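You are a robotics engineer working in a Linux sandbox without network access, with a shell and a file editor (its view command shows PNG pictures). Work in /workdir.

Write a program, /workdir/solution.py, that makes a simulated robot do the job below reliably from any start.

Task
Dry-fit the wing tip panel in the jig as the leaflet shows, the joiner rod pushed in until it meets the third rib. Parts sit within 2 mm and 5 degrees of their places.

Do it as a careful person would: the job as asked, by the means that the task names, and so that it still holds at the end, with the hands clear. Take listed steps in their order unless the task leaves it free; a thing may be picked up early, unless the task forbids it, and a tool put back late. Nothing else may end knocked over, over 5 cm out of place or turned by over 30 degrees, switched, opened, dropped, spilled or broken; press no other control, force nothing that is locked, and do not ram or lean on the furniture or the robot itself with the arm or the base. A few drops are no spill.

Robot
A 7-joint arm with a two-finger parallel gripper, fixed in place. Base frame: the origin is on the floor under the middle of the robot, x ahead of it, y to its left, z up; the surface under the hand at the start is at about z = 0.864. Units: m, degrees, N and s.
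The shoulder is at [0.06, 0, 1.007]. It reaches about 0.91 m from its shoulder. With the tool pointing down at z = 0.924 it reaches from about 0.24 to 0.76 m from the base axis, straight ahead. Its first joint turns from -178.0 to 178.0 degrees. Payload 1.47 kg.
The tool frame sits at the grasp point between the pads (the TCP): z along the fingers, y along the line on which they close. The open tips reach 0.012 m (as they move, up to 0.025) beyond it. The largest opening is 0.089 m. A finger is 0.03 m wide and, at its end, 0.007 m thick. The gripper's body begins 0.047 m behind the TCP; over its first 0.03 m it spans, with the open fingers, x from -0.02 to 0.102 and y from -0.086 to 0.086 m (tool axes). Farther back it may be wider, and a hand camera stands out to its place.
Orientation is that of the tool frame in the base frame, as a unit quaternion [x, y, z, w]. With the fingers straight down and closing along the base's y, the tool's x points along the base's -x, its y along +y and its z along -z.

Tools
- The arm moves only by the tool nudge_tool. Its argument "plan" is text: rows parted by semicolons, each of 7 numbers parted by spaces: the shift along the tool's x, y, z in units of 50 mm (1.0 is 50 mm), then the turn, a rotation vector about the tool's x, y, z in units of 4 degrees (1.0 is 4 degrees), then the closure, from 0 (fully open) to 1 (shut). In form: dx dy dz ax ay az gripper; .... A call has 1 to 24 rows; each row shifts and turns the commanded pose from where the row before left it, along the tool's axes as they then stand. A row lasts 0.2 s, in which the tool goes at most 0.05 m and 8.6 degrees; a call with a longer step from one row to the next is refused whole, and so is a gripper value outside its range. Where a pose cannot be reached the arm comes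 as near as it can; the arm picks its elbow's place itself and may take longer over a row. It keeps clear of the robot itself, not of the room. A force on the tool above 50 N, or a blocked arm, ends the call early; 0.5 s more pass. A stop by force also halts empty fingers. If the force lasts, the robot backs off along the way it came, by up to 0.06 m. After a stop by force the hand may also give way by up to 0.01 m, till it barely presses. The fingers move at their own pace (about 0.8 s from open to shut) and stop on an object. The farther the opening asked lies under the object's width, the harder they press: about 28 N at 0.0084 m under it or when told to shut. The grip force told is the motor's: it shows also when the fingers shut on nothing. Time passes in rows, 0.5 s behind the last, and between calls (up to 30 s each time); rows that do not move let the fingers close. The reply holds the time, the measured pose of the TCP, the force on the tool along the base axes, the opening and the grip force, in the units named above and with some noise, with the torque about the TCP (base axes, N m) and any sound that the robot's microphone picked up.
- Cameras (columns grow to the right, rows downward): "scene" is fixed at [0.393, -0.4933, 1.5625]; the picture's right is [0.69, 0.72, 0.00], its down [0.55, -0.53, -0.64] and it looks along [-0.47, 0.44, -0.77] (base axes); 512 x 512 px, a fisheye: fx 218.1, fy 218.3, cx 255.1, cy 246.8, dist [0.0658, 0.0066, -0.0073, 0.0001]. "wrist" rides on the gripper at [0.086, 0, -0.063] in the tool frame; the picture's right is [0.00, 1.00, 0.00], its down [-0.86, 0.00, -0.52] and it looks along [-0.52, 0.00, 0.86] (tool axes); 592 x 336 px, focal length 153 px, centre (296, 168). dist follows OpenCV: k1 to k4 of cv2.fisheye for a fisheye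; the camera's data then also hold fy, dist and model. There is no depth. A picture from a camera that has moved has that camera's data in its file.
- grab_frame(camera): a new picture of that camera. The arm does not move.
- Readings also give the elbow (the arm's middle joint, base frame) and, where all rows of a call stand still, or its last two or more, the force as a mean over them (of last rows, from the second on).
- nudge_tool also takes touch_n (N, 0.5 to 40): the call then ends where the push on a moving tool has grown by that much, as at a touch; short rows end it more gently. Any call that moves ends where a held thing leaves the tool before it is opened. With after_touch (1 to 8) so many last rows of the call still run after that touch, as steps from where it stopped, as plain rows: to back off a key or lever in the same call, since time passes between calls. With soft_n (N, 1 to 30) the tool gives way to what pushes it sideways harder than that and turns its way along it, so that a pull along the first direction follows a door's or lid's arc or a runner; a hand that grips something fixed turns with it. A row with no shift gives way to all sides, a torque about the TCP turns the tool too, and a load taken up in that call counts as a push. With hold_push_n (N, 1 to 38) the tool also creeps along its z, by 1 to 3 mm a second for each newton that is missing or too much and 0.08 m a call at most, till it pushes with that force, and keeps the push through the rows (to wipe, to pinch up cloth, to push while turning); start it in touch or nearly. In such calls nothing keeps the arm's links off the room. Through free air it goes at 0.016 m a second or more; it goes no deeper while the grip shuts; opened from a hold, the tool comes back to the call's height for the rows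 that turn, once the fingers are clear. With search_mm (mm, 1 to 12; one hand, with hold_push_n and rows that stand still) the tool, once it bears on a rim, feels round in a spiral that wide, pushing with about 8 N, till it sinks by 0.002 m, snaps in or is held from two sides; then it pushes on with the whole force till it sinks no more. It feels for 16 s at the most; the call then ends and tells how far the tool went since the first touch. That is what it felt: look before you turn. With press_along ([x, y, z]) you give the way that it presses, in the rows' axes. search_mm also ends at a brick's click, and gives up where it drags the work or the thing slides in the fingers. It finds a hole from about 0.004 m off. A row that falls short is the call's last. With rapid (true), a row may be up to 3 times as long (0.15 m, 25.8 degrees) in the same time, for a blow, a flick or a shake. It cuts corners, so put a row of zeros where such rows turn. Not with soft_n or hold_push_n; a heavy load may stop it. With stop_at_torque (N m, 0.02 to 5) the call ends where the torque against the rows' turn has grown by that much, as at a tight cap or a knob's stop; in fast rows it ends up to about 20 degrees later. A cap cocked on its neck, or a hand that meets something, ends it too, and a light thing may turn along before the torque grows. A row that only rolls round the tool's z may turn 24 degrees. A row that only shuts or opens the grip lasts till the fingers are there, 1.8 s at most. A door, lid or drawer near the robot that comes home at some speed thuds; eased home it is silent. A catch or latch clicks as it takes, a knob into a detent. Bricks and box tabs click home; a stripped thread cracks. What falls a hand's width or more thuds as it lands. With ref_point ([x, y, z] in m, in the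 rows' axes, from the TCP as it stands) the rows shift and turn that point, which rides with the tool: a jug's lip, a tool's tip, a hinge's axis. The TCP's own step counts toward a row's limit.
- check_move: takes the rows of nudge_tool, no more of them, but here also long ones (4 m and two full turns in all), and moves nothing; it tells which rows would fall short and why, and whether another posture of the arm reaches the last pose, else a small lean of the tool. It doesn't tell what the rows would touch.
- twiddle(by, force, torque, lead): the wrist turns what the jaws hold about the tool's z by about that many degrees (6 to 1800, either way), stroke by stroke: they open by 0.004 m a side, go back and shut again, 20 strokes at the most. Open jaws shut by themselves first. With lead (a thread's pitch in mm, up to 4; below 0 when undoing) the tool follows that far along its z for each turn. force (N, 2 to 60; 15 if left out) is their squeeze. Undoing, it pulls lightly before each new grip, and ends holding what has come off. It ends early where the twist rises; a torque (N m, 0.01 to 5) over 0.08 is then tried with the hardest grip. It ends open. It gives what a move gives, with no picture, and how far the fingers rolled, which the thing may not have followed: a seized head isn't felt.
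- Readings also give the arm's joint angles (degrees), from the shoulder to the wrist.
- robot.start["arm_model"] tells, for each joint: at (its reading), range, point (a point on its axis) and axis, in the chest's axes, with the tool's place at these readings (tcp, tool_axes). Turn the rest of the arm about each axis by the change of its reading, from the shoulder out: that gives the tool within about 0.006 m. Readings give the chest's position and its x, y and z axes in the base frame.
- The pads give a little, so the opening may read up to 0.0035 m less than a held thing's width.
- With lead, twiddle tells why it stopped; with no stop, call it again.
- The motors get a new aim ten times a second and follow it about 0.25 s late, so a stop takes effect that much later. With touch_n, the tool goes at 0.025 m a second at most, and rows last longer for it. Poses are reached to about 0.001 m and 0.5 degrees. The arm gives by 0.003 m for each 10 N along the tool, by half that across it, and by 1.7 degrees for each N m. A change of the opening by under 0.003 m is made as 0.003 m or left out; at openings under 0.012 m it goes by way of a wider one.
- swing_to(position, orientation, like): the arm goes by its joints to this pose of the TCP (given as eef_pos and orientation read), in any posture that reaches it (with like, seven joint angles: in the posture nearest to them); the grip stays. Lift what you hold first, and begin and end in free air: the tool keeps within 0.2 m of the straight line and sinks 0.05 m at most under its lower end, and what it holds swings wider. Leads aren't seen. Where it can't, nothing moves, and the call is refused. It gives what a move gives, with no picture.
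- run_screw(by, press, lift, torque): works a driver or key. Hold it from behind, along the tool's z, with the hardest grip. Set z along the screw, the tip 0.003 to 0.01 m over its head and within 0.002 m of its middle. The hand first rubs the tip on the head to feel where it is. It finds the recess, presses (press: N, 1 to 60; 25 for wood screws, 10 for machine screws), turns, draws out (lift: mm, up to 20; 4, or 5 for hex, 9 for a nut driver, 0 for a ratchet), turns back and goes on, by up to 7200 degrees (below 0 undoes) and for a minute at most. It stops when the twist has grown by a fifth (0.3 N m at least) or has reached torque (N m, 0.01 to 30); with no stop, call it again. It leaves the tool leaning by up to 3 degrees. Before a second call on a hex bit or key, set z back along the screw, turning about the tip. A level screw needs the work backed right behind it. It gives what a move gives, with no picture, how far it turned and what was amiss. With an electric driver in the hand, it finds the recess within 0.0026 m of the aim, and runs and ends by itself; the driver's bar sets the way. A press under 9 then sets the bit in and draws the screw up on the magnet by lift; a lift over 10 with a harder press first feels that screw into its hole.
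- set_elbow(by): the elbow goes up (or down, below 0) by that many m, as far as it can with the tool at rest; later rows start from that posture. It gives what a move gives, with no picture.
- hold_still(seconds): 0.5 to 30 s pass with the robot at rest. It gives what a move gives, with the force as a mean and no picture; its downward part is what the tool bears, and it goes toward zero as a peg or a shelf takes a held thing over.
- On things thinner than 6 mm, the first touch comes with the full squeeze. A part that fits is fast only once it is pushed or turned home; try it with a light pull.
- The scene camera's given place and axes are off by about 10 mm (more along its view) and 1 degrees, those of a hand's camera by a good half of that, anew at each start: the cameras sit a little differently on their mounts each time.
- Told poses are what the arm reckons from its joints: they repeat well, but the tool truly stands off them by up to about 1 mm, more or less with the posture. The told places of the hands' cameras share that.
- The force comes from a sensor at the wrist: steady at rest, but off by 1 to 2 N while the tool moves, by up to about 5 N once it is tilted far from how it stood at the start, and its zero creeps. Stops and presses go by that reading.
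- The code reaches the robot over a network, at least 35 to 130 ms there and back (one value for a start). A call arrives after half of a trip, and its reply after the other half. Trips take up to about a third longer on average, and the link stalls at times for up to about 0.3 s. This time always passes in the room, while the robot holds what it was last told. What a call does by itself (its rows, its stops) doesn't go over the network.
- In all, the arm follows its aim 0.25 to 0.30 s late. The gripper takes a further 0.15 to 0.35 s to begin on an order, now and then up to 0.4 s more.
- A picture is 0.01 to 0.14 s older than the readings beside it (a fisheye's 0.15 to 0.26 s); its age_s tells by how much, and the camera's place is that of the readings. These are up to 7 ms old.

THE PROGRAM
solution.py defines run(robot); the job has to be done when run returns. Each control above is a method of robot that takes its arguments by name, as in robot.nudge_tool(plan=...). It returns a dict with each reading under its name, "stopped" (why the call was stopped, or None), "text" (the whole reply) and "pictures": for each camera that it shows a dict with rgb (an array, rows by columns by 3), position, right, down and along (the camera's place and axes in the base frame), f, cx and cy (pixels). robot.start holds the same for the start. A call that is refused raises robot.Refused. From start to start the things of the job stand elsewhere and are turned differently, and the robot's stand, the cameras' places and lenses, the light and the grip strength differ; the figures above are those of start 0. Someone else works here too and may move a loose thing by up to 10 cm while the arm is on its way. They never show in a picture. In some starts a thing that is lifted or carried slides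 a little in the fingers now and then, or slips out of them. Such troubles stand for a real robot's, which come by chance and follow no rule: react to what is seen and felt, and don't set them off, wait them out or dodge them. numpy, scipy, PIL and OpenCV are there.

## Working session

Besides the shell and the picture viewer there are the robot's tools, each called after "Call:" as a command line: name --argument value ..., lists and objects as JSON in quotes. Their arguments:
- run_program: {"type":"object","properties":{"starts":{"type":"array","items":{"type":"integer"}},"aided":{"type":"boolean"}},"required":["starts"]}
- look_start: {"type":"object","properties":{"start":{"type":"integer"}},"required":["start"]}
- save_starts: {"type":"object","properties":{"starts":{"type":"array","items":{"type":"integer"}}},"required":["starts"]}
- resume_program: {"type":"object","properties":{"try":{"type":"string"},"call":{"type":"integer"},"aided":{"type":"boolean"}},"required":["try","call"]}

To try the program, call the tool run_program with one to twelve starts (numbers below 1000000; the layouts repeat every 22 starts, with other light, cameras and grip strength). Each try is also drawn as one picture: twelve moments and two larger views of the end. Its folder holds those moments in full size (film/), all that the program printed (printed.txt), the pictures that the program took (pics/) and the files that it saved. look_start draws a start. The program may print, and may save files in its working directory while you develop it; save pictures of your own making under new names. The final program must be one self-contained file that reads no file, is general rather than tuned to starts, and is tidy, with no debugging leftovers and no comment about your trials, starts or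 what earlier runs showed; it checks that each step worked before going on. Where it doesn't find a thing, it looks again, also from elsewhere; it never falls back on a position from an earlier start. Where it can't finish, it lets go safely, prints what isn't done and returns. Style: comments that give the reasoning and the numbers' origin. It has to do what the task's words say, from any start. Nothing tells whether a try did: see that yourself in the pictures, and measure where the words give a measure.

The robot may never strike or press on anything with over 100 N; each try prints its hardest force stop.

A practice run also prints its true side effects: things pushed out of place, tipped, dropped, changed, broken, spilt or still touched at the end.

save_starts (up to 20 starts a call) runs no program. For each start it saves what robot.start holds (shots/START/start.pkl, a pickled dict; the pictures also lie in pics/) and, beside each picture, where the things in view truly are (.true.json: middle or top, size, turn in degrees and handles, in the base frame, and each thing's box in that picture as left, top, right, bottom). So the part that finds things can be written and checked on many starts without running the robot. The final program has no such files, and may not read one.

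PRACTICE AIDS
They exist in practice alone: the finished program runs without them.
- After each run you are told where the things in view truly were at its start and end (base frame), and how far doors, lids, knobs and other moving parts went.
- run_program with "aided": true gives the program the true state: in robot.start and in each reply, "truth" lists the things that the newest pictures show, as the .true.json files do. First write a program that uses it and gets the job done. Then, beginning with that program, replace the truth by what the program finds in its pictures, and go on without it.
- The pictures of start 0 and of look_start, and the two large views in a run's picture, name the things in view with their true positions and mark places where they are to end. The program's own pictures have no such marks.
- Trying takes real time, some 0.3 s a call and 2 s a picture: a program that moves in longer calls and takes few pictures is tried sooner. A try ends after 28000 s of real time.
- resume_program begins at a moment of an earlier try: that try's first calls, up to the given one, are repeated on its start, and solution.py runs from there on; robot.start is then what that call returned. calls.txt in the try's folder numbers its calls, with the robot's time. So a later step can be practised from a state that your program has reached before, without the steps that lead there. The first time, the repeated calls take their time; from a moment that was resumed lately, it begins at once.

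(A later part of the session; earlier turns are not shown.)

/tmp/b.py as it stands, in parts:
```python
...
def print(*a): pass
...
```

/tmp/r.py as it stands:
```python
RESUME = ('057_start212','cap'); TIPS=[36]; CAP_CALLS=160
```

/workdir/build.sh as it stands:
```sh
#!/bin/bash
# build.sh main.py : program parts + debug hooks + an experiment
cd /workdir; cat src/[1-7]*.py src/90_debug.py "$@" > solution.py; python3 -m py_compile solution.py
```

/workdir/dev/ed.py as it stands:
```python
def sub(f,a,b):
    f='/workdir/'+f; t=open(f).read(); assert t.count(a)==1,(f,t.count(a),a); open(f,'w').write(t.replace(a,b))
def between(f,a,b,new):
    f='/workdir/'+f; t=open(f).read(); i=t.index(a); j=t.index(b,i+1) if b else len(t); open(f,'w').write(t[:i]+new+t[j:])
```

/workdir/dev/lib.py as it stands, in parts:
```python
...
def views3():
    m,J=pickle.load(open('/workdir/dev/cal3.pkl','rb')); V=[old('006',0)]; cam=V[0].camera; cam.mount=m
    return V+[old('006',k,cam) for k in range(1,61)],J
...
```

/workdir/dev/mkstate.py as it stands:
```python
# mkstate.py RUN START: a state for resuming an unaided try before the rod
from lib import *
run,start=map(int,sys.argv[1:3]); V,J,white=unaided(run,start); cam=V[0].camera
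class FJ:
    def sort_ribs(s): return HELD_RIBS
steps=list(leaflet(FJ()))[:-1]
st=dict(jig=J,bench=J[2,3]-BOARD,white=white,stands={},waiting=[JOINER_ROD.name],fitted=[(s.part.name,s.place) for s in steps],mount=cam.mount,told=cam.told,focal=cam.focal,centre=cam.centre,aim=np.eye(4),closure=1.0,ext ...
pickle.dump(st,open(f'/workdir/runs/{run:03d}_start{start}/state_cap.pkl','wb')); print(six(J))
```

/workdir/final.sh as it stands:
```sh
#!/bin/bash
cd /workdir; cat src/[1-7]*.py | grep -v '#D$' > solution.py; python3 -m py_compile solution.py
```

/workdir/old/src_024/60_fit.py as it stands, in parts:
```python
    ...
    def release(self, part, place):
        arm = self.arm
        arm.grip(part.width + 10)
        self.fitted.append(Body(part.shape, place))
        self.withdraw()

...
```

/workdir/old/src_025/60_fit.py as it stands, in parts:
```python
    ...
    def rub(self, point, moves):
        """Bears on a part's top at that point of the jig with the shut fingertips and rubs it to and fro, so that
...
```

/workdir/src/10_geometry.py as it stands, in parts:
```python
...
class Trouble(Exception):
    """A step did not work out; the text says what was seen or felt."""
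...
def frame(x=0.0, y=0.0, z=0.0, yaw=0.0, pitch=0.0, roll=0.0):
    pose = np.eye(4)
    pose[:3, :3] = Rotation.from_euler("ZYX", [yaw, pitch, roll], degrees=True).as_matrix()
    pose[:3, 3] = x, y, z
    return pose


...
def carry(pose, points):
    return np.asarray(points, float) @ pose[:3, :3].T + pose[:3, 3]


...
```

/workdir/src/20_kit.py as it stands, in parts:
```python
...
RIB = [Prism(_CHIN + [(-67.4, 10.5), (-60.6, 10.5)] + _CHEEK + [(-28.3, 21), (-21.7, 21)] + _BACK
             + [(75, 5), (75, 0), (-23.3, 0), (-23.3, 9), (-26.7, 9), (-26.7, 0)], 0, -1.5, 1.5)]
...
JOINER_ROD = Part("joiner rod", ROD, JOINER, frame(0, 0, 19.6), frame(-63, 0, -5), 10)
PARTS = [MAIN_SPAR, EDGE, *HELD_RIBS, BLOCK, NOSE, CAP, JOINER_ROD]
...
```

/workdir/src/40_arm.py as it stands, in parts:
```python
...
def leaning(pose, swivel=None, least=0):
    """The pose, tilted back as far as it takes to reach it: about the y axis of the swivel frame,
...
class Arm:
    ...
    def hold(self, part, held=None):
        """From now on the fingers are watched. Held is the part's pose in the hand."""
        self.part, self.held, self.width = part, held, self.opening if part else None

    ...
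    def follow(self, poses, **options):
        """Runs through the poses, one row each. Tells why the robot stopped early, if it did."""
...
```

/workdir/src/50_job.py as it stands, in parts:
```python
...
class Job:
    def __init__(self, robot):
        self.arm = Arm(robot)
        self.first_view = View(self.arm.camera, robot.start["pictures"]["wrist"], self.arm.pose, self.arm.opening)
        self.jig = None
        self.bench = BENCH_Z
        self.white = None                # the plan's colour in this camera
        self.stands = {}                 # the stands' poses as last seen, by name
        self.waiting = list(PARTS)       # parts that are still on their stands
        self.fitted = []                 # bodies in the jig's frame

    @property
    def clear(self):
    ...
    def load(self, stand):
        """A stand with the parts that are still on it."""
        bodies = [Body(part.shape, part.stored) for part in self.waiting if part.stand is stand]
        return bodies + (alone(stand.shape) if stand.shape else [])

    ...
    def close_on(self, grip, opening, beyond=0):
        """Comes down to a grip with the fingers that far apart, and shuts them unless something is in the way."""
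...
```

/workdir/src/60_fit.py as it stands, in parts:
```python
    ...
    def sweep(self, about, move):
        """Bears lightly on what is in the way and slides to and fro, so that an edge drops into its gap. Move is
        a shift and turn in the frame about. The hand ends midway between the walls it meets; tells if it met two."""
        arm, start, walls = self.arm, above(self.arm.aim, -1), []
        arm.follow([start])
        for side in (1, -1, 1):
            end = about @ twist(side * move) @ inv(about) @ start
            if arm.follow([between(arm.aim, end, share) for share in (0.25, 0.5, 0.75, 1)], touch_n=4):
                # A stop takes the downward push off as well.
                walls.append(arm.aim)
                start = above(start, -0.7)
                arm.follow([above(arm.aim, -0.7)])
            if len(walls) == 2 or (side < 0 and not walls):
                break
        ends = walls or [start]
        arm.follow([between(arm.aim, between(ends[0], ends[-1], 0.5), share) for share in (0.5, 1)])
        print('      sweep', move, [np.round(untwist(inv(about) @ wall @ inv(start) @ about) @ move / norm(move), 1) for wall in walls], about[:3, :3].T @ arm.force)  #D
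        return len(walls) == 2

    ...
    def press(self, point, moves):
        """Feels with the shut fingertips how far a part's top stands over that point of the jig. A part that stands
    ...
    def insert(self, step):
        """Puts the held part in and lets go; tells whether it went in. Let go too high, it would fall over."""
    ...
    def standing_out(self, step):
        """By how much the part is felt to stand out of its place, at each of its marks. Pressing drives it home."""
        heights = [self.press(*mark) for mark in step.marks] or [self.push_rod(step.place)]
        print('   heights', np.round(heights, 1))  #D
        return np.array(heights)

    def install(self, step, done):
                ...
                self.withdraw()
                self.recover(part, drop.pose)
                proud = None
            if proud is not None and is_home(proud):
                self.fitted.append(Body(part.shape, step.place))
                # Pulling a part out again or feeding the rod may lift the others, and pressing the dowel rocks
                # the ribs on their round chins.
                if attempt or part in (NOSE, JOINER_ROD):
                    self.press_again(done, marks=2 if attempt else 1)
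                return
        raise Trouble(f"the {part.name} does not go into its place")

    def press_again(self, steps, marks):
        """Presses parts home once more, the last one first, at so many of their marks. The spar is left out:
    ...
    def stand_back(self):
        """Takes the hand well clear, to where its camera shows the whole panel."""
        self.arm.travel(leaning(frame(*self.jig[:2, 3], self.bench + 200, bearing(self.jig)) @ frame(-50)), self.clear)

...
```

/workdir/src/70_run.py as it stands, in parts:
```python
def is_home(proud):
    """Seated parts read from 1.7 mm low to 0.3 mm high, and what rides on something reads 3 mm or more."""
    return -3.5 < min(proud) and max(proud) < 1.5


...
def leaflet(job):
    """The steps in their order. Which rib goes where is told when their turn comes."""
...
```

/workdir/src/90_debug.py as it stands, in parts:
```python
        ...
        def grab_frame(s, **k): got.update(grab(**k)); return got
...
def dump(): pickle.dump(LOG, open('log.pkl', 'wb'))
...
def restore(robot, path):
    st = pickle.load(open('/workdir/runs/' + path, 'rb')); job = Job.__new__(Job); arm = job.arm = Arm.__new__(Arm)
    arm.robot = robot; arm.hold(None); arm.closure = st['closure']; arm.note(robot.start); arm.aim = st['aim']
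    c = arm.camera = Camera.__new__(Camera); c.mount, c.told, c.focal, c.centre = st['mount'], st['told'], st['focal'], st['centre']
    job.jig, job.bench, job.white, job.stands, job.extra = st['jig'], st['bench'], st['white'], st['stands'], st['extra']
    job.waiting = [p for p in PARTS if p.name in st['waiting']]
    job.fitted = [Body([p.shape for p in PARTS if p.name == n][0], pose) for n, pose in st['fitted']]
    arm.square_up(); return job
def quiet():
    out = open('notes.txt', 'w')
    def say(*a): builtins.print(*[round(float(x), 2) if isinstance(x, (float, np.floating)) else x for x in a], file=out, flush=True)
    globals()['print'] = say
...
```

View /workdir/runs/068_start260/film.png

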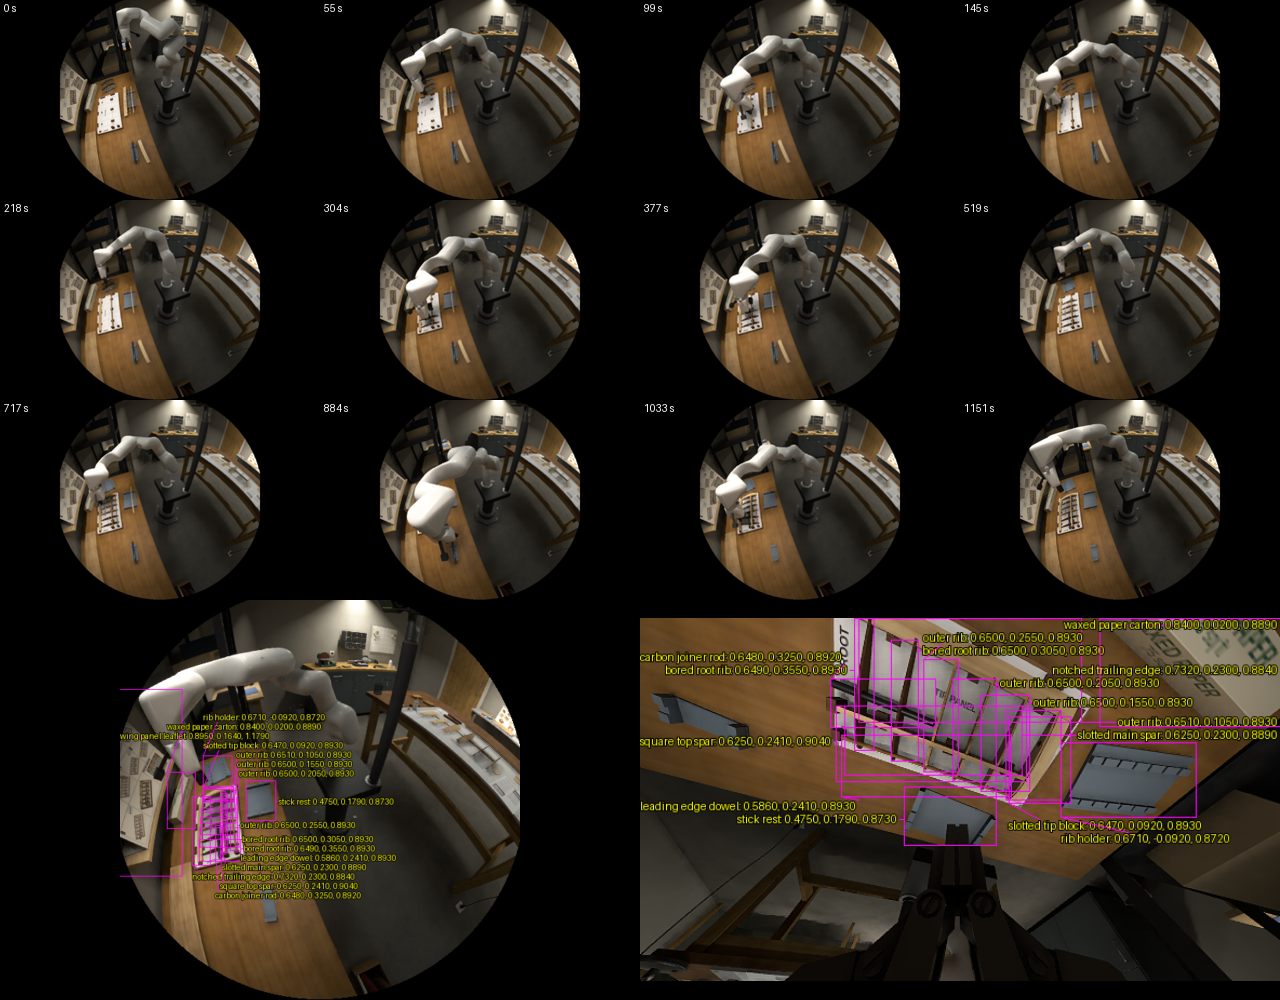

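```bash
cd /workdir && sed -n 543,600p runs/068_start260/calls.txt | awk '{printf "%s:%s%s ", $1, $2, substr($4,1,2)}'; cat > solution.py <<'E'
def run(robot):
    print(robot.start['text'][:200].replace('\n',' '))
    raise SystemExit('probe only')
E
```

```text
543:885.4gr 544:887.1nu 545:888.5nu 546:890.4nu 547:892.2nu 548:893.7nu 549:895.2nu 550:900.3nu 551:904.5nu 552:908.1nu 553:909.3nu 554:910.4nu 555:911.5nu 556:912.7nu 557:914.2nu 558:915.1nu 559:916.4nu 560:917.7nu 561:919.2nu 562:921.7nu 563:923.2nu 564:924.6nu 565:925.9nu 566:927.2nu 567:928.7nu 568:929.8nu 569:931.8nu 570:933.1nu 571:933.9sw 572:935.6nu 573:938.1nu 574:939.3nu 575:942.0nu 576:945.5nu 577:946.8nu 578:948.0nu 579:949.3nu 580:950.2sw 581:951.8nu 582:957.1nu 583:959.3nu 584:961.3nu 585:962.2nu 586:963.6nu 587:965.1nu 588:966.1nu 589:967.2nu 590:968.1nu 591:969.6nu 592:971.0nu 593:972.1nu 594:973.2nu 595:974.5nu 596:975.3sw 597:976.2nu 598:977.2nu 599:979.0nu 600:981.1nu 
```

Call:
save_starts --starts '[260]'

```text
shots/260: start.pkl, pics/000_scene.true.json, pics/000_wrist.true.json
```

Call:
resume_program --try "068_start260" --call 581

```text
start 260: the program crashed; ended at 952 s after 0 calls; force stops 0; side effects: none; picture: runs/070_start260/film.png
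truly, at the start (base frame, m): slotted main spar middle [0.476, 0.179, 0.884], turned -95.0 degrees; notched trailing edge middle [0.51, 0.176, 0.886], turned -95.0 degrees; bored root rib middle [0.683, -0.133, 0.886], turned -77.0 degrees; bored root rib middle [0.664, -0.051, 0.886], turned -77.0 degrees; outer rib middle [0.658, -0.024, 0.886], turned -77.0 degrees; outer rib middle [0.67, -0.078, 0.886], turned -77.0 degrees; outer rib middle [0.677, -0.105, 0.886], turned -77.0 degrees; outer rib middle [0.69, -0.16, 0.886], turned -77.0 degrees; slotted tip block middle [0.471, 0.578, 0.877], turned 5.0 degrees; leading edge dowel middle [0.429, 0.183, 0.883], turned -95.0 degrees; square top spar middle [0.453, 0.181, 0.883], turned -95.0 degrees; carbon joiner rod middle [0.526, 0.573, 0.884], turned -97.0 degrees; stick rest middle [0.474, 0.179, 0.873], turned -95.0 degrees; rib holder middle [0.671, -0.092, 0.872], turned -77.0 degrees
truly, at the end (base frame, m): slotted main spar middle [0.625, 0.229, 0.89], turned -90.0 degrees; notched trailing edge middle [0.732, 0.229, 0.884], turned -90.0 degrees; bored root rib middle [0.649, 0.3, 0.897], turned -100.0 degrees; bored root rib middle [0.649, 0.35, 0.897], turned -100.0 degrees; outer rib middle [0.649, 0.254, 0.894], turned -90.0 degrees; outer rib middle [0.65, 0.204, 0.894], turned -90.0 degrees; leading edge dowel middle [0.585, 0.241, 0.893], turned -90.0 degrees; square top spar middle [0.624, 0.24, 0.906], turned -90.0 degrees; carbon joiner rod middle [0.648, 0.321, 0.896], turned 90.0 degrees; joiner rest middle [0.527, 0.572, 0.873], turned -97.0 degrees; stick rest middle [0.475, 0.179, 0.873], turned -95.0 degrees; balsa sheet middle [0.816, 0.67, 0.872], turned -88.0 degrees; balsa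 sheet middle [0.828, 0.685, 0.869], turned -90.0 degrees; balsa sheet middle [0.84, 0.7, 0.866], turned -91.0 degrees; wing panel leaflet middle [0.895, 0.164, 1.179], turned -89.0 degrees
truly, parts that move: upper right workbench drawer slides from 0 (shut) to 300 (open) mm: 0 at the start, 0 to 0 on the way, 0 at the end; lower right workbench drawer slides from 0 (shut) to 300 (open) mm: 0 at the start, 0 to 0 on the way, 0 at the end; upper left workbench drawer slides from 0 (shut) to 300 (open) mm: 0 at the start, 0 to 0 on the way, 0 at the end
t: 951.8 eef_pos: [0.6481, 0.4123, 0.9624] orientation: [0.702, -0.701, 0.091, -0.094] contact_force: [1.1, 1.2, -0.1] torque: [-0.2, 0.18, -0.06] grip_width: 0.0 grasp_force: 20.4 joint angles: [46.5
probe only
```

```bash
cd /workdir && cat > /tmp/e.py <<'E'
import sys; sys.path.insert(0,'/workdir/dev')
from ed import *
sub('src/50_job.py','''        self.fitted = []                 # bodies in the jig's frame
''','''        self.fitted = []                 # bodies in the jig's frame
        self.sweeps = 0                  # how often a part has been rubbed to and fro
''')
sub('src/60_fit.py','''        arm.follow([start])
        for side in (1, -1, 1):''','''        self.sweeps += 1
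        arm.follow([start])
        for side in (1, -1, 1):''')
sub('src/60_fit.py','''                    self.press_again(done, marks=2 if attempt else 1)
                return
        raise Trouble(f"the {part.name} does not go into its place")
''','''                    self.settle(step, done, marks=2 if attempt else 1)
                return
        raise Trouble(f"the {part.name} does not go into its place")

    def settle(self, step, done, marks):
        """Presses the earlier parts home after a step. Rubbing them may work the rod back out, so it is then
        pushed in anew, till a round of presses finds nothing to rub."""
        for _ in range(3):
            sweeps = self.sweeps
            self.press_again(done, marks)
            if step.part is not JOINER_ROD or self.sweeps == sweeps:
                return
            if not is_home(self.standing_out(step)):
                raise Trouble("the joiner rod does not go back against the third rib")
''')
sub('src/90_debug.py','''    job.waiting = [p for p in PARTS if p.name in st['waiting']]''','''    job.sweeps = 0; job.waiting = [p for p in PARTS if p.name in st['waiting']]''')
E
python3 /tmp/e.py; cd dev; python3 mkstate.py 68 260; cd ..; cat > exp/e21.py <<'E'
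def run(robot):
    quiet()
    job = restore(robot, RESUME[0] + f'/state_{RESUME[1]}.pkl'); arm = job.arm
    steps = list(leaflet(job))
    try:
        job.settle(steps[-1], steps[:-1], 1); job.stand_back(); print('FINAL')
    except Exception as e: print(traceback.format_exc())
    dump()
    raise SystemExit('probe only')
E
echo "RESUME = ('068_start260','cap'); CAP_CALLS=400" > /tmp/r.py; ./build.sh /tmp/r.py exp/e21.py
```

```text
[660.48 229.84 880.3  -89.92   0.     0.  ]
```

Call:
resume_program --try "068_start260" --call 581

```text
start 260: the program crashed; ended at 1017 s after 50 calls; force stops 0; side effects: none; picture: runs/071_start260/film.png
truly, at the start (base frame, m): slotted main spar middle [0.476, 0.179, 0.884], turned -95.0 degrees; notched trailing edge middle [0.51, 0.176, 0.886], turned -95.0 degrees; bored root rib middle [0.683, -0.133, 0.886], turned -77.0 degrees; bored root rib middle [0.664, -0.051, 0.886], turned -77.0 degrees; outer rib middle [0.658, -0.024, 0.886], turned -77.0 degrees; outer rib middle [0.67, -0.078, 0.886], turned -77.0 degrees; outer rib middle [0.677, -0.105, 0.886], turned -77.0 degrees; outer rib middle [0.69, -0.16, 0.886], turned -77.0 degrees; slotted tip block middle [0.471, 0.578, 0.877], turned 5.0 degrees; leading edge dowel middle [0.429, 0.183, 0.883], turned -95.0 degrees; square top spar middle [0.453, 0.181, 0.883], turned -95.0 degrees; carbon joiner rod middle [0.526, 0.573, 0.884], turned -97.0 degrees; stick rest middle [0.474, 0.179, 0.873], turned -95.0 degrees; rib holder middle [0.671, -0.092, 0.872], turned -77.0 degrees
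truly, at the end (base frame, m): slotted main spar middle [0.625, 0.23, 0.889], turned -90.0 degrees; notched trailing edge middle [0.732, 0.23, 0.884], turned -90.0 degrees; bored root rib middle [0.649, 0.301, 0.897], turned -99.0 degrees; bored root rib middle [0.649, 0.351, 0.897], turned -99.0 degrees; outer rib middle [0.65, 0.255, 0.894], turned -90.0 degrees; outer rib middle [0.65, 0.205, 0.893], turned -90.0 degrees; outer rib middle [0.65, 0.155, 0.893], turned -90.0 degrees; outer rib middle [0.65, 0.105, 0.893], turned -90.0 degrees; slotted tip block middle [0.646, 0.093, 0.893], turned -90.0 degrees; leading edge dowel middle [0.586, 0.241, 0.893], turned -90.0 degrees; square top spar middle [0.624, 0.24, 0.905], turned -90.0 degrees; carbon joiner rod middle [0.648, 0.322, 0.896], turned 90.0 degrees; stick rest middle [0.475, 0.179, 0.873], turned -95.0 degrees; joiner rest middle [0.527, 0.572, 0.873], turned -97.0 degrees; wing panel leaflet middle [0.895, 0.164, 1.179], turned -89.0 degrees; waxed paper carton middle [0.84, 0.02, 0.889], turned -96.0 degrees
probe only
```

```bash
cd /workdir && cut -c1-170 runs/071_start260/notes.txt; ls runs/071_start260/film; sed -n 1,66p src/20_kit.py
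```

```text
   press (-100, -40, 26.6)
    down True 1.9 [-0.06  0.21  1.87 -0.07 -0.11  0.16] [-0.8  0.8  0.8]
      sweep [0. 2. 0. 0. 0. 0.] [] [-0.2 -0.3  3.2]
    down True 1.8 [-0.56 -0.99  1.77 -0.07 -0.11  0.16] [-0.4 -0.6  2.4]
      sweep [2. 0. 0. 0. 0. 0.] [] [-1.4 -0.2  2.6]
    down True 1.9 [ 0.74 -0.1   1.87 -0.07 -0.11  0.16] [-1.   0.3  1.5]
   press (-100, -40, 26.6)
    down True 2.0 [-0.36  0.01  1.97 -0.07 -0.11  0.16] [-0.8  0.5  0.8]
      sweep [0. 2. 0. 0. 0. 0.] [] [-0.7  0.   3.1]
    down True 1.8 [-0.86 -0.89  1.77 -0.07 -0.11  0.16] [-0.7 -0.6  2.2]
      sweep [2. 0. 0. 0. 0. 0.] [] [-0.8 -0.1  2.8]
    down True 1.9 [ 0.54  0.21  1.87 -0.07 -0.11  0.16] [-0.8  0.4  1.2]
   press (-100, -40, 26.6)
    down True 2.0 [-0.26  0.01  1.97 -0.06 -0.1   0.08] [-0.9  0.7  1.1]
      sweep [0. 2. 0. 0. 0. 0.] [] [-0.7 -0.3  3.1]
    down True 1.9 [-0.57 -0.89  1.87 -0.06 -0.1   0.08] [-0.9 -0.6  1.9]
      sweep [2. 0. 0. 0. 0. 0.] [] [-1.   0.2  2.6]
    down True 2.0 [ 0.34 -0.09  1.97 -0.07 -0.11  0.16] [-0.7  0.5  1.5]
Traceback (most recent call last):
  File "solution.py", line 1810, in run
    job.settle(steps[-1], steps[:-1], 1); job.stand_back(); print('FINAL')
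    ~~~~~~~~~~^^^^^^^^^^^^^^^^^^^^^^^^^^
  File "solution.py", line 1668, in settle
    self.press_again(done, marks)
    ~~~~~~~~~~~~~~~~^^^^^^^^^^^^^
  File "solution.py", line 1682, in press_again
    raise Trouble(f"the {step.part.name} has come out of its place")
<run_path>.Trouble: the top spar has come out of its place

00_950s.png
01_950s.png
02_950s.png
03_1002s.png
04_1002s.png
05_1002s.png
06_1002s.png
07_1002s.png
08_1002s.png
09_1017s.png
10_1017s.png
11_1017s.png


# ---------------------------------------------------------------- the kit
# All sizes were measured in close pictures of the parts. The jig's frame has its origin in the
# middle of the plan, x from root to tip and y from the leading to the trailing edge.

BENCH_Z = 864.0                  # the task's figure; the fingertips feel for the true height
BOARD = 16.3                     # the plan lies this far over the bench
FRONT_EDGE = -100.0              # of the board under the plan
LEDGE = 140.0                    # from here back, the ledge that bears the leaflet may overhang the bench
CLEAR = 75.0                     # at this height over the bench a held part passes over the finished panel
STATIONS = (-125, -75, -25, 25, 75, 125)
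SPAR_Y = -35.0
RIB_Y = -10.0                    # a rib's middle; its slot is 25 ahead of that
BORE = (-11.0, 12.3)             # y and z of the holes for the rod


def clamp_jaw(x, side):
    section = [(1.8, 0), (11, 0), (11, 8.8), (3.3, 8.8), (1.8, 6.8)]
    return Prism([(SPAR_Y + side * y, z) for y, z in section], 0, x - 8, x + 8)


JIG = [box(-165, 165, -95, 95, -0.01, 0),
       box(-159.3, -148.1, -42.8, -27.2, 0, 25.7), box(-159.3, -148.1, -80.8, -67.2, 0, 17.7),
       box(-159.3, -148.1, 63.1, 79, 0, 4.5),
       box(148.1, 159.3, 29.1, 79, 0, 4.5), box(148.1, 159.3, -64.9, -23, 0, 9.7)]
for _x in (-100, 0, 100):
    JIG += [clamp_jaw(_x, 1), clamp_jaw(_x, -1),
            box(_x - 8, _x + 8, 52.1, 58.6, 0, 3.4), box(_x - 15, _x + 15, 85.6, 94.8, 0, 4.4)]
BUILDING_BOARD = [box(-170, 170, FRONT_EDGE, 100, -BOARD, -0.3)]


def notched(depth_from, depth_to):
    """The six notches along one side of a 295 mm stick, as (x, depth) corners."""
    corners = [(-147.5, depth_from)]
    for x in STATIONS:
        corners += [(x - 1.8, depth_from), (x - 1.8, depth_to), (x + 1.8, depth_to), (x + 1.8, depth_from)]
    return corners + [(147.5, depth_from)]


# Flat parts have their origin in the middle of the underside, round ones on the axis.
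SPAR = [Prism([(z, x) for x, z in notched(18, 9)] + [(0, 147.5), (0, -147.5)], 1, -1.5, 1.5)]
TRAILING_EDGE = [Prism(notched(-13, -6.3) + [(147.5, 13), (-147.5, 13)], 2, 0, 4.5, slope=-7 / 26)]
TOP_SPAR = [box(-136.5, 136.5, -3, 3, 0, 6)]
DOWEL = [round_bar(273, 6)]
ROD = [round_bar(130, 10)]

_CHIN = [(-45, 0), (-57, 0.6), (-66, 1.5), (-72.5, 4.6), (-75, 8.9), (-72.5, 12.6), (-67.4, 17)]
_CHEEK = [(-60.6, 20.5), (-55, 22.7), (-47, 24.8), (-38, 26.2), (-28.3, 26.9)]
_BACK = [(-21.7, 27), (-10, 26.4), (0, 25.2), (15, 22.6), (30, 19), (45, 14.8), (60, 10.2)]
RIB = [Prism(_CHIN + [(-67.4, 10.5), (-60.6, 10.5)] + _CHEEK + [(-28.3, 21), (-21.7, 21)] + _BACK
             + [(75, 5), (75, 0), (-23.3, 0), (-23.3, 9), (-26.7, 9), (-26.7, 0)], 0, -1.5, 1.5)]
# The tip block has the ribs' outline and origin, without the notches and the end of the tail.
TIP_BLOCK = [Prism(_CHIN + _CHEEK + _BACK + [(68, 7.8), (68, 0), (-23.1, 0), (-23.1, 18.5), (-26.9, 18.5), (-26.9, 0)],
                   0, -10, 10)]

# The three grey-blue stands, each with its origin on the bench.
RIB_HOLDER = [box(-90, 90, -64.6, 59.4, 0, 7.7), box(-90, 90, -51, -39, 7.7, 16), box(-90, 90, 29, 41, 7.7, 16)]
STICK_REST = [box(-80, 80, -54, 50, 0, 3), box(-80, -70, -54, 50, 3, 17.6), box(70, 80, -54, 50, 3, 17.6)]
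_FORK = [(-17.3, 3), (17.3, 3), (17.3, 18), (5.5, 18), (5.5, 14.6), (-5.5, 14.6), (-5.5, 18), (-17.3, 18)]
ROD_REST = [box(-45.3, 45.3, -17.3, 17.3, 0, 3), Prism(_FORK, 0, -45.3, -35.3), Prism(_FORK, 0, 35.3, 45.3)]

# A stand: its shape, the room that it takes with its parts, the size and height of the patch of colour
# that it makes from above, and how it may be turned against that patch. The tip block lies on the
# bare bench and is its own patch.
Stand = namedtuple("Stand", "name shape extent patch height yaws")
```

```bash
cd /workdir && cat > /tmp/e.py <<'E'
import sys; sys.path.insert(0,'/workdir/dev')
from ed import *
between('src/60_fit.py','    def press_again(self, steps, marks):','    def stand_back(self):','''    def press_again(self, steps, marks):
        """Presses parts home once more, the last one first. One that stays up may be borne by another, so it gets
        a further turn after the rest. The spar is left out: it lies under the ribs and goes down with them."""
        left = list(reversed(steps[1:]))
        for _ in range(4):
            left = [step for step in left if not self.press_home(step, marks)]
            if not left:
                return
        raise Trouble(f"the {left[-1].part.name} has come out of its place")

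    def press_home(self, step, marks):
        """Presses a part at so many of its marks, and tells whether it is home."""
        for pinch in (False, True) if step.part.shape is RIB else (False,):
            if pinch:
                # The rib's tail may have jumped the notch. A pinch squares it over the notch again.
                tail = self.jig @ step.place @ frame(0, 40, 9, 90)
                self.close_on(leaning(tail, tail), 44)
                self.release(26)
            if is_home([self.press(*mark) for mark in step.marks[:marks]]):
                return True
        return False

''')
E
python3 /tmp/e.py; ./build.sh /tmp/r.py exp/e21.py
```

```text
(no output)
```

Call:
resume_program --try "068_start260" --call 581

```text
start 260: the program crashed; ended at 1292 s after 228 calls; force stops 0; side effects: none; picture: runs/072_start260/film.png
truly, at the start (base frame, m): slotted main spar middle [0.476, 0.179, 0.884], turned -95.0 degrees; notched trailing edge middle [0.51, 0.176, 0.886], turned -95.0 degrees; bored root rib middle [0.683, -0.133, 0.886], turned -77.0 degrees; bored root rib middle [0.664, -0.051, 0.886], turned -77.0 degrees; outer rib middle [0.658, -0.024, 0.886], turned -77.0 degrees; outer rib middle [0.67, -0.078, 0.886], turned -77.0 degrees; outer rib middle [0.677, -0.105, 0.886], turned -77.0 degrees; outer rib middle [0.69, -0.16, 0.886], turned -77.0 degrees; slotted tip block middle [0.471, 0.578, 0.877], turned 5.0 degrees; leading edge dowel middle [0.429, 0.183, 0.883], turned -95.0 degrees; square top spar middle [0.453, 0.181, 0.883], turned -95.0 degrees; carbon joiner rod middle [0.526, 0.573, 0.884], turned -97.0 degrees; stick rest middle [0.474, 0.179, 0.873], turned -95.0 degrees; rib holder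 middle [0.671, -0.092, 0.872], turned -77.0 degrees
truly, at the end (base frame, m): slotted main spar middle [0.625, 0.23, 0.889], turned -90.0 degrees; notched trailing edge middle [0.732, 0.229, 0.884], turned -90.0 degrees; bored root rib middle [0.65, 0.305, 0.893], turned -90.0 degrees; bored root rib middle [0.649, 0.355, 0.893], turned -90.0 degrees; outer rib middle [0.65, 0.254, 0.893], turned -90.0 degrees; outer rib middle [0.65, 0.205, 0.893], turned -90.0 degrees; outer rib middle [0.65, 0.155, 0.893], turned -90.0 degrees; outer rib middle [0.65, 0.105, 0.893], turned -90.0 degrees; slotted tip block middle [0.646, 0.092, 0.893], turned -90.0 degrees; leading edge dowel middle [0.585, 0.241, 0.893], turned -90.0 degrees; square top spar middle [0.624, 0.24, 0.904], turned -90.0 degrees; carbon joiner rod middle [0.649, 0.321, 0.892], turned 90.0 degrees; stick rest middle [0.475, 0.179, 0.873], turned -95.0 degrees; wing panel leaflet middle [0.895, 0.164, 1.179], turned -89.0 degrees; waxed paper carton middle [0.84, 0.02, 0.889], turned -96.0 degrees; rib holder middle [0.671, -0.092, 0.872], turned -77.0 degrees
truly, parts that move: upper left workbench drawer slides from 0 (shut) to 300 (open) mm: 0 at the start, 0 to 0 on the way, 0 at the end
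probe only
```

```bash
cd /workdir && grep -v "sweep" runs/072_start260/notes.txt | awk '{ if ($1=="down") printf "%s ", $3; else printf "\n%s ", $0 }' | cut -c1-120; cp -r src old/src_072; cat > solution.py <<'E'
def run(robot):
    print(robot.start['text'][:330].replace('\n',' '))
    raise SystemExit('probe only')
E
```

```text
   press (-100, -40, 26.6) 1.9 1.9 1.9 
   press (-100, -78, 15.6) 0.1 
   press (145, -28, 26.9) -0.8 
   press (125, 45, 11.7) -1.0 
   press (75, 45, 11.7) -0.9 
   press (25, 45, 11.7) -0.7 
   press (-25, 45, 11.7) -1.0 
   press (-75, 45, 11.7) 5.4 5.1 5.1 5.5 
   grip 2.9 [0.3 0.6 0.2] [-0.28 -0.08 -0.08  0.04  0.17 -0.  ] 
   press (-75, 45, 11.7) 6.1 5.9 -0.8 
   press (-125, 45, 11.7) 5.4 5.5 5.5 5.5 
   grip 2.9 [ 0.7  1.1 -0.1] [ 0.29  0.02  0.05  0.02 -0.11  0.23] 
   press (-125, 45, 11.7) 5.7 5.4 -0.9 
   press (-100, 75, 3.7) -1.0 
   press (-100, -40, 26.6) 0.1 
    pushed 0.92 [-2.5  1.3 -0.1] 
   heights [0.9] 
   press (-100, -40, 26.6) 0.1 
   press (-100, -78, 15.6) 0.3 
   press (145, -28, 26.9) -0.8 
   press (125, 45, 11.7) -0.6 
   press (75, 45, 11.7) -0.5 
   press (25, 45, 11.7) -0.9 
   press (-25, 45, 11.7) -0.8 
   press (-75, 45, 11.7) -0.8 
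   press (-125, 45, 11.7) -1.0 
   press (-100, 75, 3.7) -0.7 
FINAL 
```

Call:
resume_program --try "068_start260" --call 553

```text
start 260: the program crashed; ended at 909 s after 0 calls; force stops 0; side effects: wj joiner is still touched; picture: runs/073_start260/film.png
truly, at the start (base frame, m): slotted main spar middle [0.476, 0.179, 0.884], turned -95.0 degrees; notched trailing edge middle [0.51, 0.176, 0.886], turned -95.0 degrees; bored root rib middle [0.683, -0.133, 0.886], turned -77.0 degrees; bored root rib middle [0.664, -0.051, 0.886], turned -77.0 degrees; outer rib middle [0.658, -0.024, 0.886], turned -77.0 degrees; outer rib middle [0.67, -0.078, 0.886], turned -77.0 degrees; outer rib middle [0.677, -0.105, 0.886], turned -77.0 degrees; outer rib middle [0.69, -0.16, 0.886], turned -77.0 degrees; slotted tip block middle [0.471, 0.578, 0.877], turned 5.0 degrees; leading edge dowel middle [0.429, 0.183, 0.883], turned -95.0 degrees; square top spar middle [0.453, 0.181, 0.883], turned -95.0 degrees; carbon joiner rod middle [0.526, 0.573, 0.884], turned -97.0 degrees; stick rest middle [0.474, 0.179, 0.873], turned -95.0 degrees; rib holder middle [0.671, -0.092, 0.872], turned -77.0 degrees
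truly, at the end (base frame, m): notched trailing edge middle [0.732, 0.229, 0.884], turned -90.0 degrees; slotted tip block middle [0.647, 0.092, 0.893], turned -90.0 degrees; carbon joiner rod middle [0.649, 0.431, 0.884], turned 90.0 degrees; joiner rest middle [0.527, 0.572, 0.873], turned -97.0 degrees; balsa sheet middle [0.816, 0.67, 0.872], turned -88.0 degrees; balsa sheet middle [0.828, 0.685, 0.869], turned -90.0 degrees; balsa sheet middle [0.84, 0.7, 0.866], turned -91.0 degrees; stick rest middle [0.475, 0.179, 0.873], turned -95.0 degrees; upper left workbench drawer middle [0.583, 0.8, 0.72], slid to 0.0 (shut 0.0, open 0.3)
truly, parts that move: upper right workbench drawer slides from 0 (shut) to 300 (open) mm: 0 at the start, 0 to 0 on the way, 0 at the end; lower right workbench drawer slides from 0 (shut) to 300 (open) mm: 0 at the start, 0 to 0 on the way, 0 at the end; upper left workbench drawer slides from 0 (shut) to 300 (open) mm: 0 at the start, 0 to 0 on the way, 0 at the end
t: 909.3 eef_pos: [0.6415, 0.495, 0.9005] orientation: [0.696, -0.692, 0.137, -0.135] contact_force: [1.8, 1.7, 0.3] torque: [-0.26, 0.23, -0.08] grip_width: 0.0101 grasp_force: 28.2 joint angles: [52.5, 56.8, -17.5, 50.0, -1.0, 58.5, 134.9] elbow: [0.2381, 0.2071, 1.1258] joints allow a turn about the tool's z of: [50.0, -320.0
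probe only
```

```bash
cd /workdir && cat > exp/e22.py <<'E'
def run(robot):
    quiet()
    job = restore(robot, RESUME[0] + f'/state_{RESUME[1]}.pkl'); arm = job.arm
    steps = list(leaflet(job)); arm.hold(JOINER_ROD, inv(JOINER_ROD.grip))
    travel, touch, follow = arm.travel, arm.touch, arm.follow
    def t1(*a): arm.travel = travel
    def t2(*a): arm.touch = touch; return True
    if SKIP: arm.travel, arm.touch = t1, t2
    def f(poses, **k):
        r = follow(poses, **k)
        tr = {}
        for cam in ('scene', 'wrist'):
            for t in robot.grab_frame(camera=cam).get('truth') or []:
                if 'bored' in t['name'] or 'rod' in t['name']:
                    m = [v for kk, v in t.items() if kk.startswith('middle')][0]
                    p = carry(inv(job.jig), 1000 * np.array(m)); tr[t['name'][:5] + str(round(p[0] / 50 + .5) if 'bored' in t['name'] else '')] = np.round(p[[0, 2]], 1).tolist()
        print('      ', k.get('touch_n'), bool(r), 'hand', (inv(job.jig) @ arm.pose @ frame(0, 0, 5))[:3, 3], tr)
        return r
    arm.follow = f
    try:
        print(job.insert(steps[-1])); arm.follow = follow
    except Exception as e: print(traceback.format_exc())
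    dump()
    raise SystemExit('probe only')
E
echo "RESUME = ('068_start260','cap'); SKIP=1; CAP_CALLS=100" > /tmp/r.py; ./build.sh /tmp/r.py exp/e22.py; python3 -c "
import json;print(json.load(open('shots/260/pics/000_scene.true.json'))['things'][0])"
```

```text
{'name': 'slotted main spar', 'centre': [0.476, 0.179, 0.884], 'size': [0.295, 0.003, 0.018], 'yaw': -95.0, 'tilt': 0, 'foot_top_z': [0.875, 0.893], 'box': [174, 219, 182, 296]}
```

Call:
resume_program --try "068_start260" --call 553 --aided true

```text
start 260: the program crashed; ended at 911 s after 3 calls; force stops 0; side effects: wj joiner is still touched; picture: runs/074_start260/film.png
truly, at the start (base frame, m): slotted main spar middle [0.476, 0.179, 0.884], turned -95.0 degrees; notched trailing edge middle [0.51, 0.176, 0.886], turned -95.0 degrees; bored root rib middle [0.683, -0.133, 0.886], turned -77.0 degrees; bored root rib middle [0.664, -0.051, 0.886], turned -77.0 degrees; outer rib middle [0.658, -0.024, 0.886], turned -77.0 degrees; outer rib middle [0.67, -0.078, 0.886], turned -77.0 degrees; outer rib middle [0.677, -0.105, 0.886], turned -77.0 degrees; outer rib middle [0.69, -0.16, 0.886], turned -77.0 degrees; slotted tip block middle [0.471, 0.578, 0.877], turned 5.0 degrees; leading edge dowel middle [0.429, 0.183, 0.883], turned -95.0 degrees; square top spar middle [0.453, 0.181, 0.883], turned -95.0 degrees; carbon joiner rod middle [0.526, 0.573, 0.884], turned -97.0 degrees; stick rest middle [0.474, 0.179, 0.873], turned -95.0 degrees; rib holder middle [0.671, -0.092, 0.872], turned -77.0 degrees
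truly, at the end (base frame, m): notched trailing edge middle [0.732, 0.229, 0.884], turned -90.0 degrees; carbon joiner rod middle [0.651, 0.43, 0.892], turned 90.0 degrees; joiner rest middle [0.527, 0.572, 0.873], turned -97.0 degrees; balsa sheet middle [0.816, 0.67, 0.872], turned -88.0 degrees; balsa sheet middle [0.828, 0.685, 0.869], turned -90.0 degrees; balsa sheet middle [0.84, 0.7, 0.866], turned -91.0 degrees; stick rest middle [0.475, 0.179, 0.873], turned -95.0 degrees; upper left workbench drawer middle [0.583, 0.8, 0.72], slid to 0.0 (shut 0.0, open 0.3)
truly, parts that move: upper left workbench drawer slides from 0 (shut) to 300 (open) mm: 0 at the start, 0 to 0 on the way, 0 at the end
probe only
```

```bash
cd /workdir && cut -c1-170 runs/074_start260/notes.txt
```

```text
    plan True -2.73 [-1.6  1.7  0.1]
Traceback (most recent call last):
  File "solution.py", line 1832, in run
    print(job.insert(steps[-1])); arm.follow = follow
          ~~~~~~~~~~^^^^^^^^^^^
  File "solution.py", line 1614, in insert
    seated = step.put(self, step.place)
  File "solution.py", line 1573, in put_rod
    arm.go(jig @ frame(-136, *BORE) @ inv(tip), 5)
    ~~~~~~^^^^^^^^^^^^^^^^^^^^^^^^^^^^^^^^^^^^^^^^
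  File "solution.py", line 700, in go
    stopped = self.follow(self.way_to(goal, stride))
  File "solution.py", line 1826, in f
    m = [v for kk, v in t.items() if kk.startswith('middle')][0]
        ~~~~~~~~~~~~~~~~~~~~~~~~~~~~~~~~~~~~~~~~~~~~~~~~~~~~~^^^
IndexError: list index out of range
```

```bash
cd /workdir && sed -i "s/m = \[v for kk.*/m = t['centre']/; s/np.round(p\[\[0, 2\]\], 1).tolist()/np.round(p, 1).tolist() + [t['tilt'], t['yaw']]/" exp/e22.py; ./build.sh /tmp/r.py exp/e22.py
```

```text
(no output)
```

Call:
resume_program --try "068_start260" --call 553 --aided true

```text
start 260: the program crashed; ended at 934 s after 44 calls; force stops 0; side effects: none; picture: runs/075_start260/film.png
truly, at the start (base frame, m): slotted main spar middle [0.476, 0.179, 0.884], turned -95.0 degrees; notched trailing edge middle [0.51, 0.176, 0.886], turned -95.0 degrees; bored root rib middle [0.683, -0.133, 0.886], turned -77.0 degrees; bored root rib middle [0.664, -0.051, 0.886], turned -77.0 degrees; outer rib middle [0.658, -0.024, 0.886], turned -77.0 degrees; outer rib middle [0.67, -0.078, 0.886], turned -77.0 degrees; outer rib middle [0.677, -0.105, 0.886], turned -77.0 degrees; outer rib middle [0.69, -0.16, 0.886], turned -77.0 degrees; slotted tip block middle [0.471, 0.578, 0.877], turned 5.0 degrees; leading edge dowel middle [0.429, 0.183, 0.883], turned -95.0 degrees; square top spar middle [0.453, 0.181, 0.883], turned -95.0 degrees; carbon joiner rod middle [0.526, 0.573, 0.884], turned -97.0 degrees; stick rest middle [0.474, 0.179, 0.873], turned -95.0 degrees; rib holder middle [0.671, -0.092, 0.872], turned -77.0 degrees
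truly, at the end (base frame, m): notched trailing edge middle [0.732, 0.229, 0.884], turned -90.0 degrees; bored root rib middle [0.65, 0.304, 0.893], turned -90.0 degrees; bored root rib middle [0.651, 0.354, 0.893], turned -90.0 degrees; outer rib middle [0.65, 0.254, 0.893], turned -90.0 degrees; leading edge dowel middle [0.586, 0.241, 0.893], turned -90.0 degrees; square top spar middle [0.625, 0.24, 0.906], turned -90.0 degrees; carbon joiner rod middle [0.649, 0.345, 0.892], turned 90.0 degrees; joiner rest middle [0.527, 0.572, 0.873], turned -97.0 degrees; stick rest middle [0.475, 0.179, 0.873], turned -95.0 degrees; balsa sheet middle [0.816, 0.67, 0.872], turned -88.0 degrees; balsa sheet middle [0.828, 0.685, 0.869], turned -90.0 degrees; balsa sheet middle [0.84, 0.7, 0.866], turned -91.0 degrees; wing panel leaflet middle [0.895, 0.164, 1.179], turned -89.0 degrees; waxed paper carton middle [0.84, 0.02, 0.889], turned -96.0 degrees
truly, parts that move: upper left workbench drawer slides from 0 (shut) to 300 (open) mm: 0 at the start, 0 to 0 on the way, 0 at the end
probe only
```

```bash
cd /workdir && cut -c1-200 runs/075_start260/notes.txt | sed 's/  */ /g'
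```

```text
 plan True -2.73 [-1.6 1.6 0.1]
 None False hand [-263.93 -9.33 9.46] {'carbo': [-200.2, -9.2, 11.7, 10, 90.0]}
 None False hand [-257.65 -9.62 9.77] {'carbo': [-193.2, -10.2, 11.7, 10, 90.0]}
 2 True hand [-254.4 -9.32 9.07] {'carbo': [-190.2, -10.2, 11.7, 10, 90.0]}
 2 False hand [-248.06 -9.83 9.47] {'carbo': [-184.2, -10.2, 11.7, 10, 90.0]}
 peck 0.0 0.0 [ 6.44 -10.79 12.44 0.07 -0.11 0.1 ] [-1.7 1.4 -0.2]
 1 True hand [-248. -10.23 8.67] {'carbo': [-184.2, -10.2, 10.7, 10, 90.0]}
 eased True [-247.98 -8.35 4.03 0.04 -0.27 22.1 ] [-1.8 1.4 0.4]
 3 False hand [-209.3 -9.78 8.87] {'carbo': [-145.2, -10.3, 11.7, 10, 90.0], 'bored-2': [-124.2, -10.3, 12.7, 0, -90.0]}
 1 True hand [-209.4 -10.18 8.57] {'bored-2': [-124.2, -10.3, 12.7, 0, -90.0], 'carbo': [-145.2, -10.3, 11.7, 10, 90.0]}
 eased True [-209.38 -8.3 3.93 0.04 -0.27 22.1 ] [-1.8 1.8 0.8]
 None False hand [-208.3 -9.68 8.87] {'bored-2': [-124.2, -10.3, 12.7, 0, -90.0], 'carbo': [-144.2, -10.3, 11.7, 10, 90.0]}
 2 False hand [-197.73 -10.12 8.76] {'bored-2': [-124.2, -9.3, 12.7, 1, -90.0], 'carbo': [-134.2, -10.3, 11.7, 10, 90.0]}
 peck 0.0 0.0 [ 6.76 -11.11 11.91 0.05 -0.19 0.02] [-2. 1.7 0.2]
 1 True hand [-198.01 -10.19 8.67] {'bored-2': [-124.2, -9.3, 12.7, 0, -90.0], 'carbo': [-134.2, -10.3, 11.7, 10, 90.0]}
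 eased True [-197.99 -8.31 4.03 0.2 -0.3 22.09] [-1.9 1.7 0.4]
 3 False hand [-179.66 -9.72 9.27] {'bored-2': [-124.2, -9.3, 12.7, 1, -90.0], 'carbo': [-116.2, -10.3, 12.7, 10, 90.0], 'bored-1': [-74.2, -10.4, 12.7, 0, -90.0]}
 fed [-51.66 -10.68 12.24 0.07 -0.11 0.1 ] [-1.7 1.4 -0.1]
 None False hand [-179.87 -9.52 10.67] {'bored-1': [-74.2, -10.4, 12.7, 0, -90.0], 'bored-2': [-124.2, -9.3, 12.7, 0, -90.0], 'carbo': [-115.2, -11.3, 11.7, 13, 90.0]}
 None False hand [-179.97 -9.82 33.37] {'bored-1': [-74.2, -10.4, 12.7, 0, -90.0], 'bored-2': [-124.2, -9.3, 12.7, 0, -90.0], 'carbo': [-115.2, -11.3, 11.7, 13, 90.0]}
 None False hand [-180.07 -10.32 62.67] {'bored-1': [-74.2, -10.4, 12.7, 0, -90.0], 'bored-2': [-124.2, -9.3, 12.7, 0, -90.0], 'carbo': [-115.2, -11.3, 11.7, 13, 90.0]}
True
```

```bash
cd /workdir && python3 - <<'E'
import glob,re
R=[]
for f in sorted(glob.glob('runs/0[3-5]*/notes.txt')):
    t=open(f).read()
    for m in re.finditer(r'plan True (-?[\d.]+)',t):
        rest=t[m.end():]; nxt=rest.find('plan True'); rest=rest[:nxt] if nxt>0 else rest
        pecks=rest.count('peck'); i=rest.find('pushed '); after=rest[i:] if i>0 else ''
        firsts=re.findall(r'press \((-?\d+), (-?\d+), [\d.]+\)\n\s+down \w+ (-?[\d.]+)',after)
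        hi=[(x,y,h) for x,y,h in firsts if float(h)>1]
        R.append((float(m.group(1)),pecks,len(firsts),hi,f.split('/')[1]))
R.sort(key=lambda r:r[0])
import numpy as np
e=np.array([r[0] for r in R]); print(len(R),np.percentile(e,[0,5,25,50,75,95,100]))
for r in R:
    if r[0]<-1.5 or r[1]>2 or r[3]: print(r)
E
```

```text
59 [-5.47  -3.953 -3.08  -2.67  -2.065 -0.825  3.34 ]
(-5.47, 9, 5, [], '037_start64')
(-5.4, 2, 10, [], '045_start102')
(-4.79, 31, 0, [], '053_start97')
(-3.86, 2, 10, [], '040_start92')
(-3.78, 2, 5, [], '036_start61')
(-3.57, 2, 10, [], '039_start80')
(-3.45, 2, 5, [], '037_start69')
(-3.19, 2, 10, [], '039_start85')
(-3.14, 2, 5, [], '035_start51')
(-3.14, 12, 5, [], '035_start54')
(-3.14, 3, 5, [], '035_start55')
(-3.14, 2, 10, [], '039_start74')
(-3.11, 3, 5, [], '035_start60')
(-3.11, 2, 10, [], '040_start87')
(-3.1, 2, 10, [], '039_start83')
(-3.06, 2, 5, [], '036_start56')
(-3.04, 2, 10, [], '039_start76')
(-3.0, 2, 5, [], '036_start52')
(-3.0, 2, 5, [], '036_start59')
(-2.95, 2, 10, [], '056_start97')
(-2.92, 2, 5, [], '037_start72')
(-2.91, 3, 5, [], '035_start53')
(-2.91, 2, 10, [], '045_start99')
(-2.88, 2, 5, [], '037_start65')
(-2.88, 2, 10, [], '052_start103')
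(-2.84, 2, 5, [], '037_start68')
(-2.75, 2, 5, [], '037_start67')
(-2.75, 2, 10, [], '039_start82')
(-2.72, 29, 0, [], '035_start52')
(-2.67, 2, 10, [], '039_start81')
(-2.62, 3, 10, [], '045_start98')
(-2.61, 2, 10, [], '045_start96')
(-2.59, 2, 10, [], '039_start78')
(-2.58, 2, 10, [], '045_start100')
(-2.48, 6, 0, [], '035_start59')
(-2.48, 2, 5, [], '036_start53')
(-2.44, 2, 5, [], '037_start62')
(-2.17, 2, 10, [], '045_start94')
(-2.17, 31, 0, [], '053_start97')
(-2.14, 2, 5, [], '035_start58')
(-2.09, 2, 10, [], '046_start103')
(-2.08, 2, 10, [], '039_start77')
(-2.07, 2, 5, [], '037_start70')
(-2.07, 2, 10, [], '040_start89')
(-2.06, 2, 5, [], '037_start71')
(-2.03, 2, 5, [], '037_start73')
(-2.03, 2, 10, [], '039_start84')
(-1.98, 2, 20, [], '040_start86')
(-1.83, 2, 10, [], '039_start79')
(-1.81, 2, 5, [], '035_start57')
(-1.68, 2, 5, [], '037_start63')
(-1.46, 31, 0, [], '053_start97')
(-1.24, 31, 0, [], '053_start97')
(-1.17, 31, 0, [], '053_start97')
(-1.01, 31, 0, [], '053_start97')
(0.84, 31, 0, [], '053_start97')
(1.9, 31, 0, [], '053_start97')
(3.34, 5, 10, [], '039_start75')
```

```bash
cd /workdir && ./final.sh; awk 'length>120' solution.py | wc -l; grep -c "#D" solution.py; cp -r src old/src_076; cp solution.py old/final_076.py; diff old/final_068.py solution.py | grep -c '^[<>]'; python3 -c "import ast;ast.parse(open('solution.py').read())"
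```

```text
0
0
48
```

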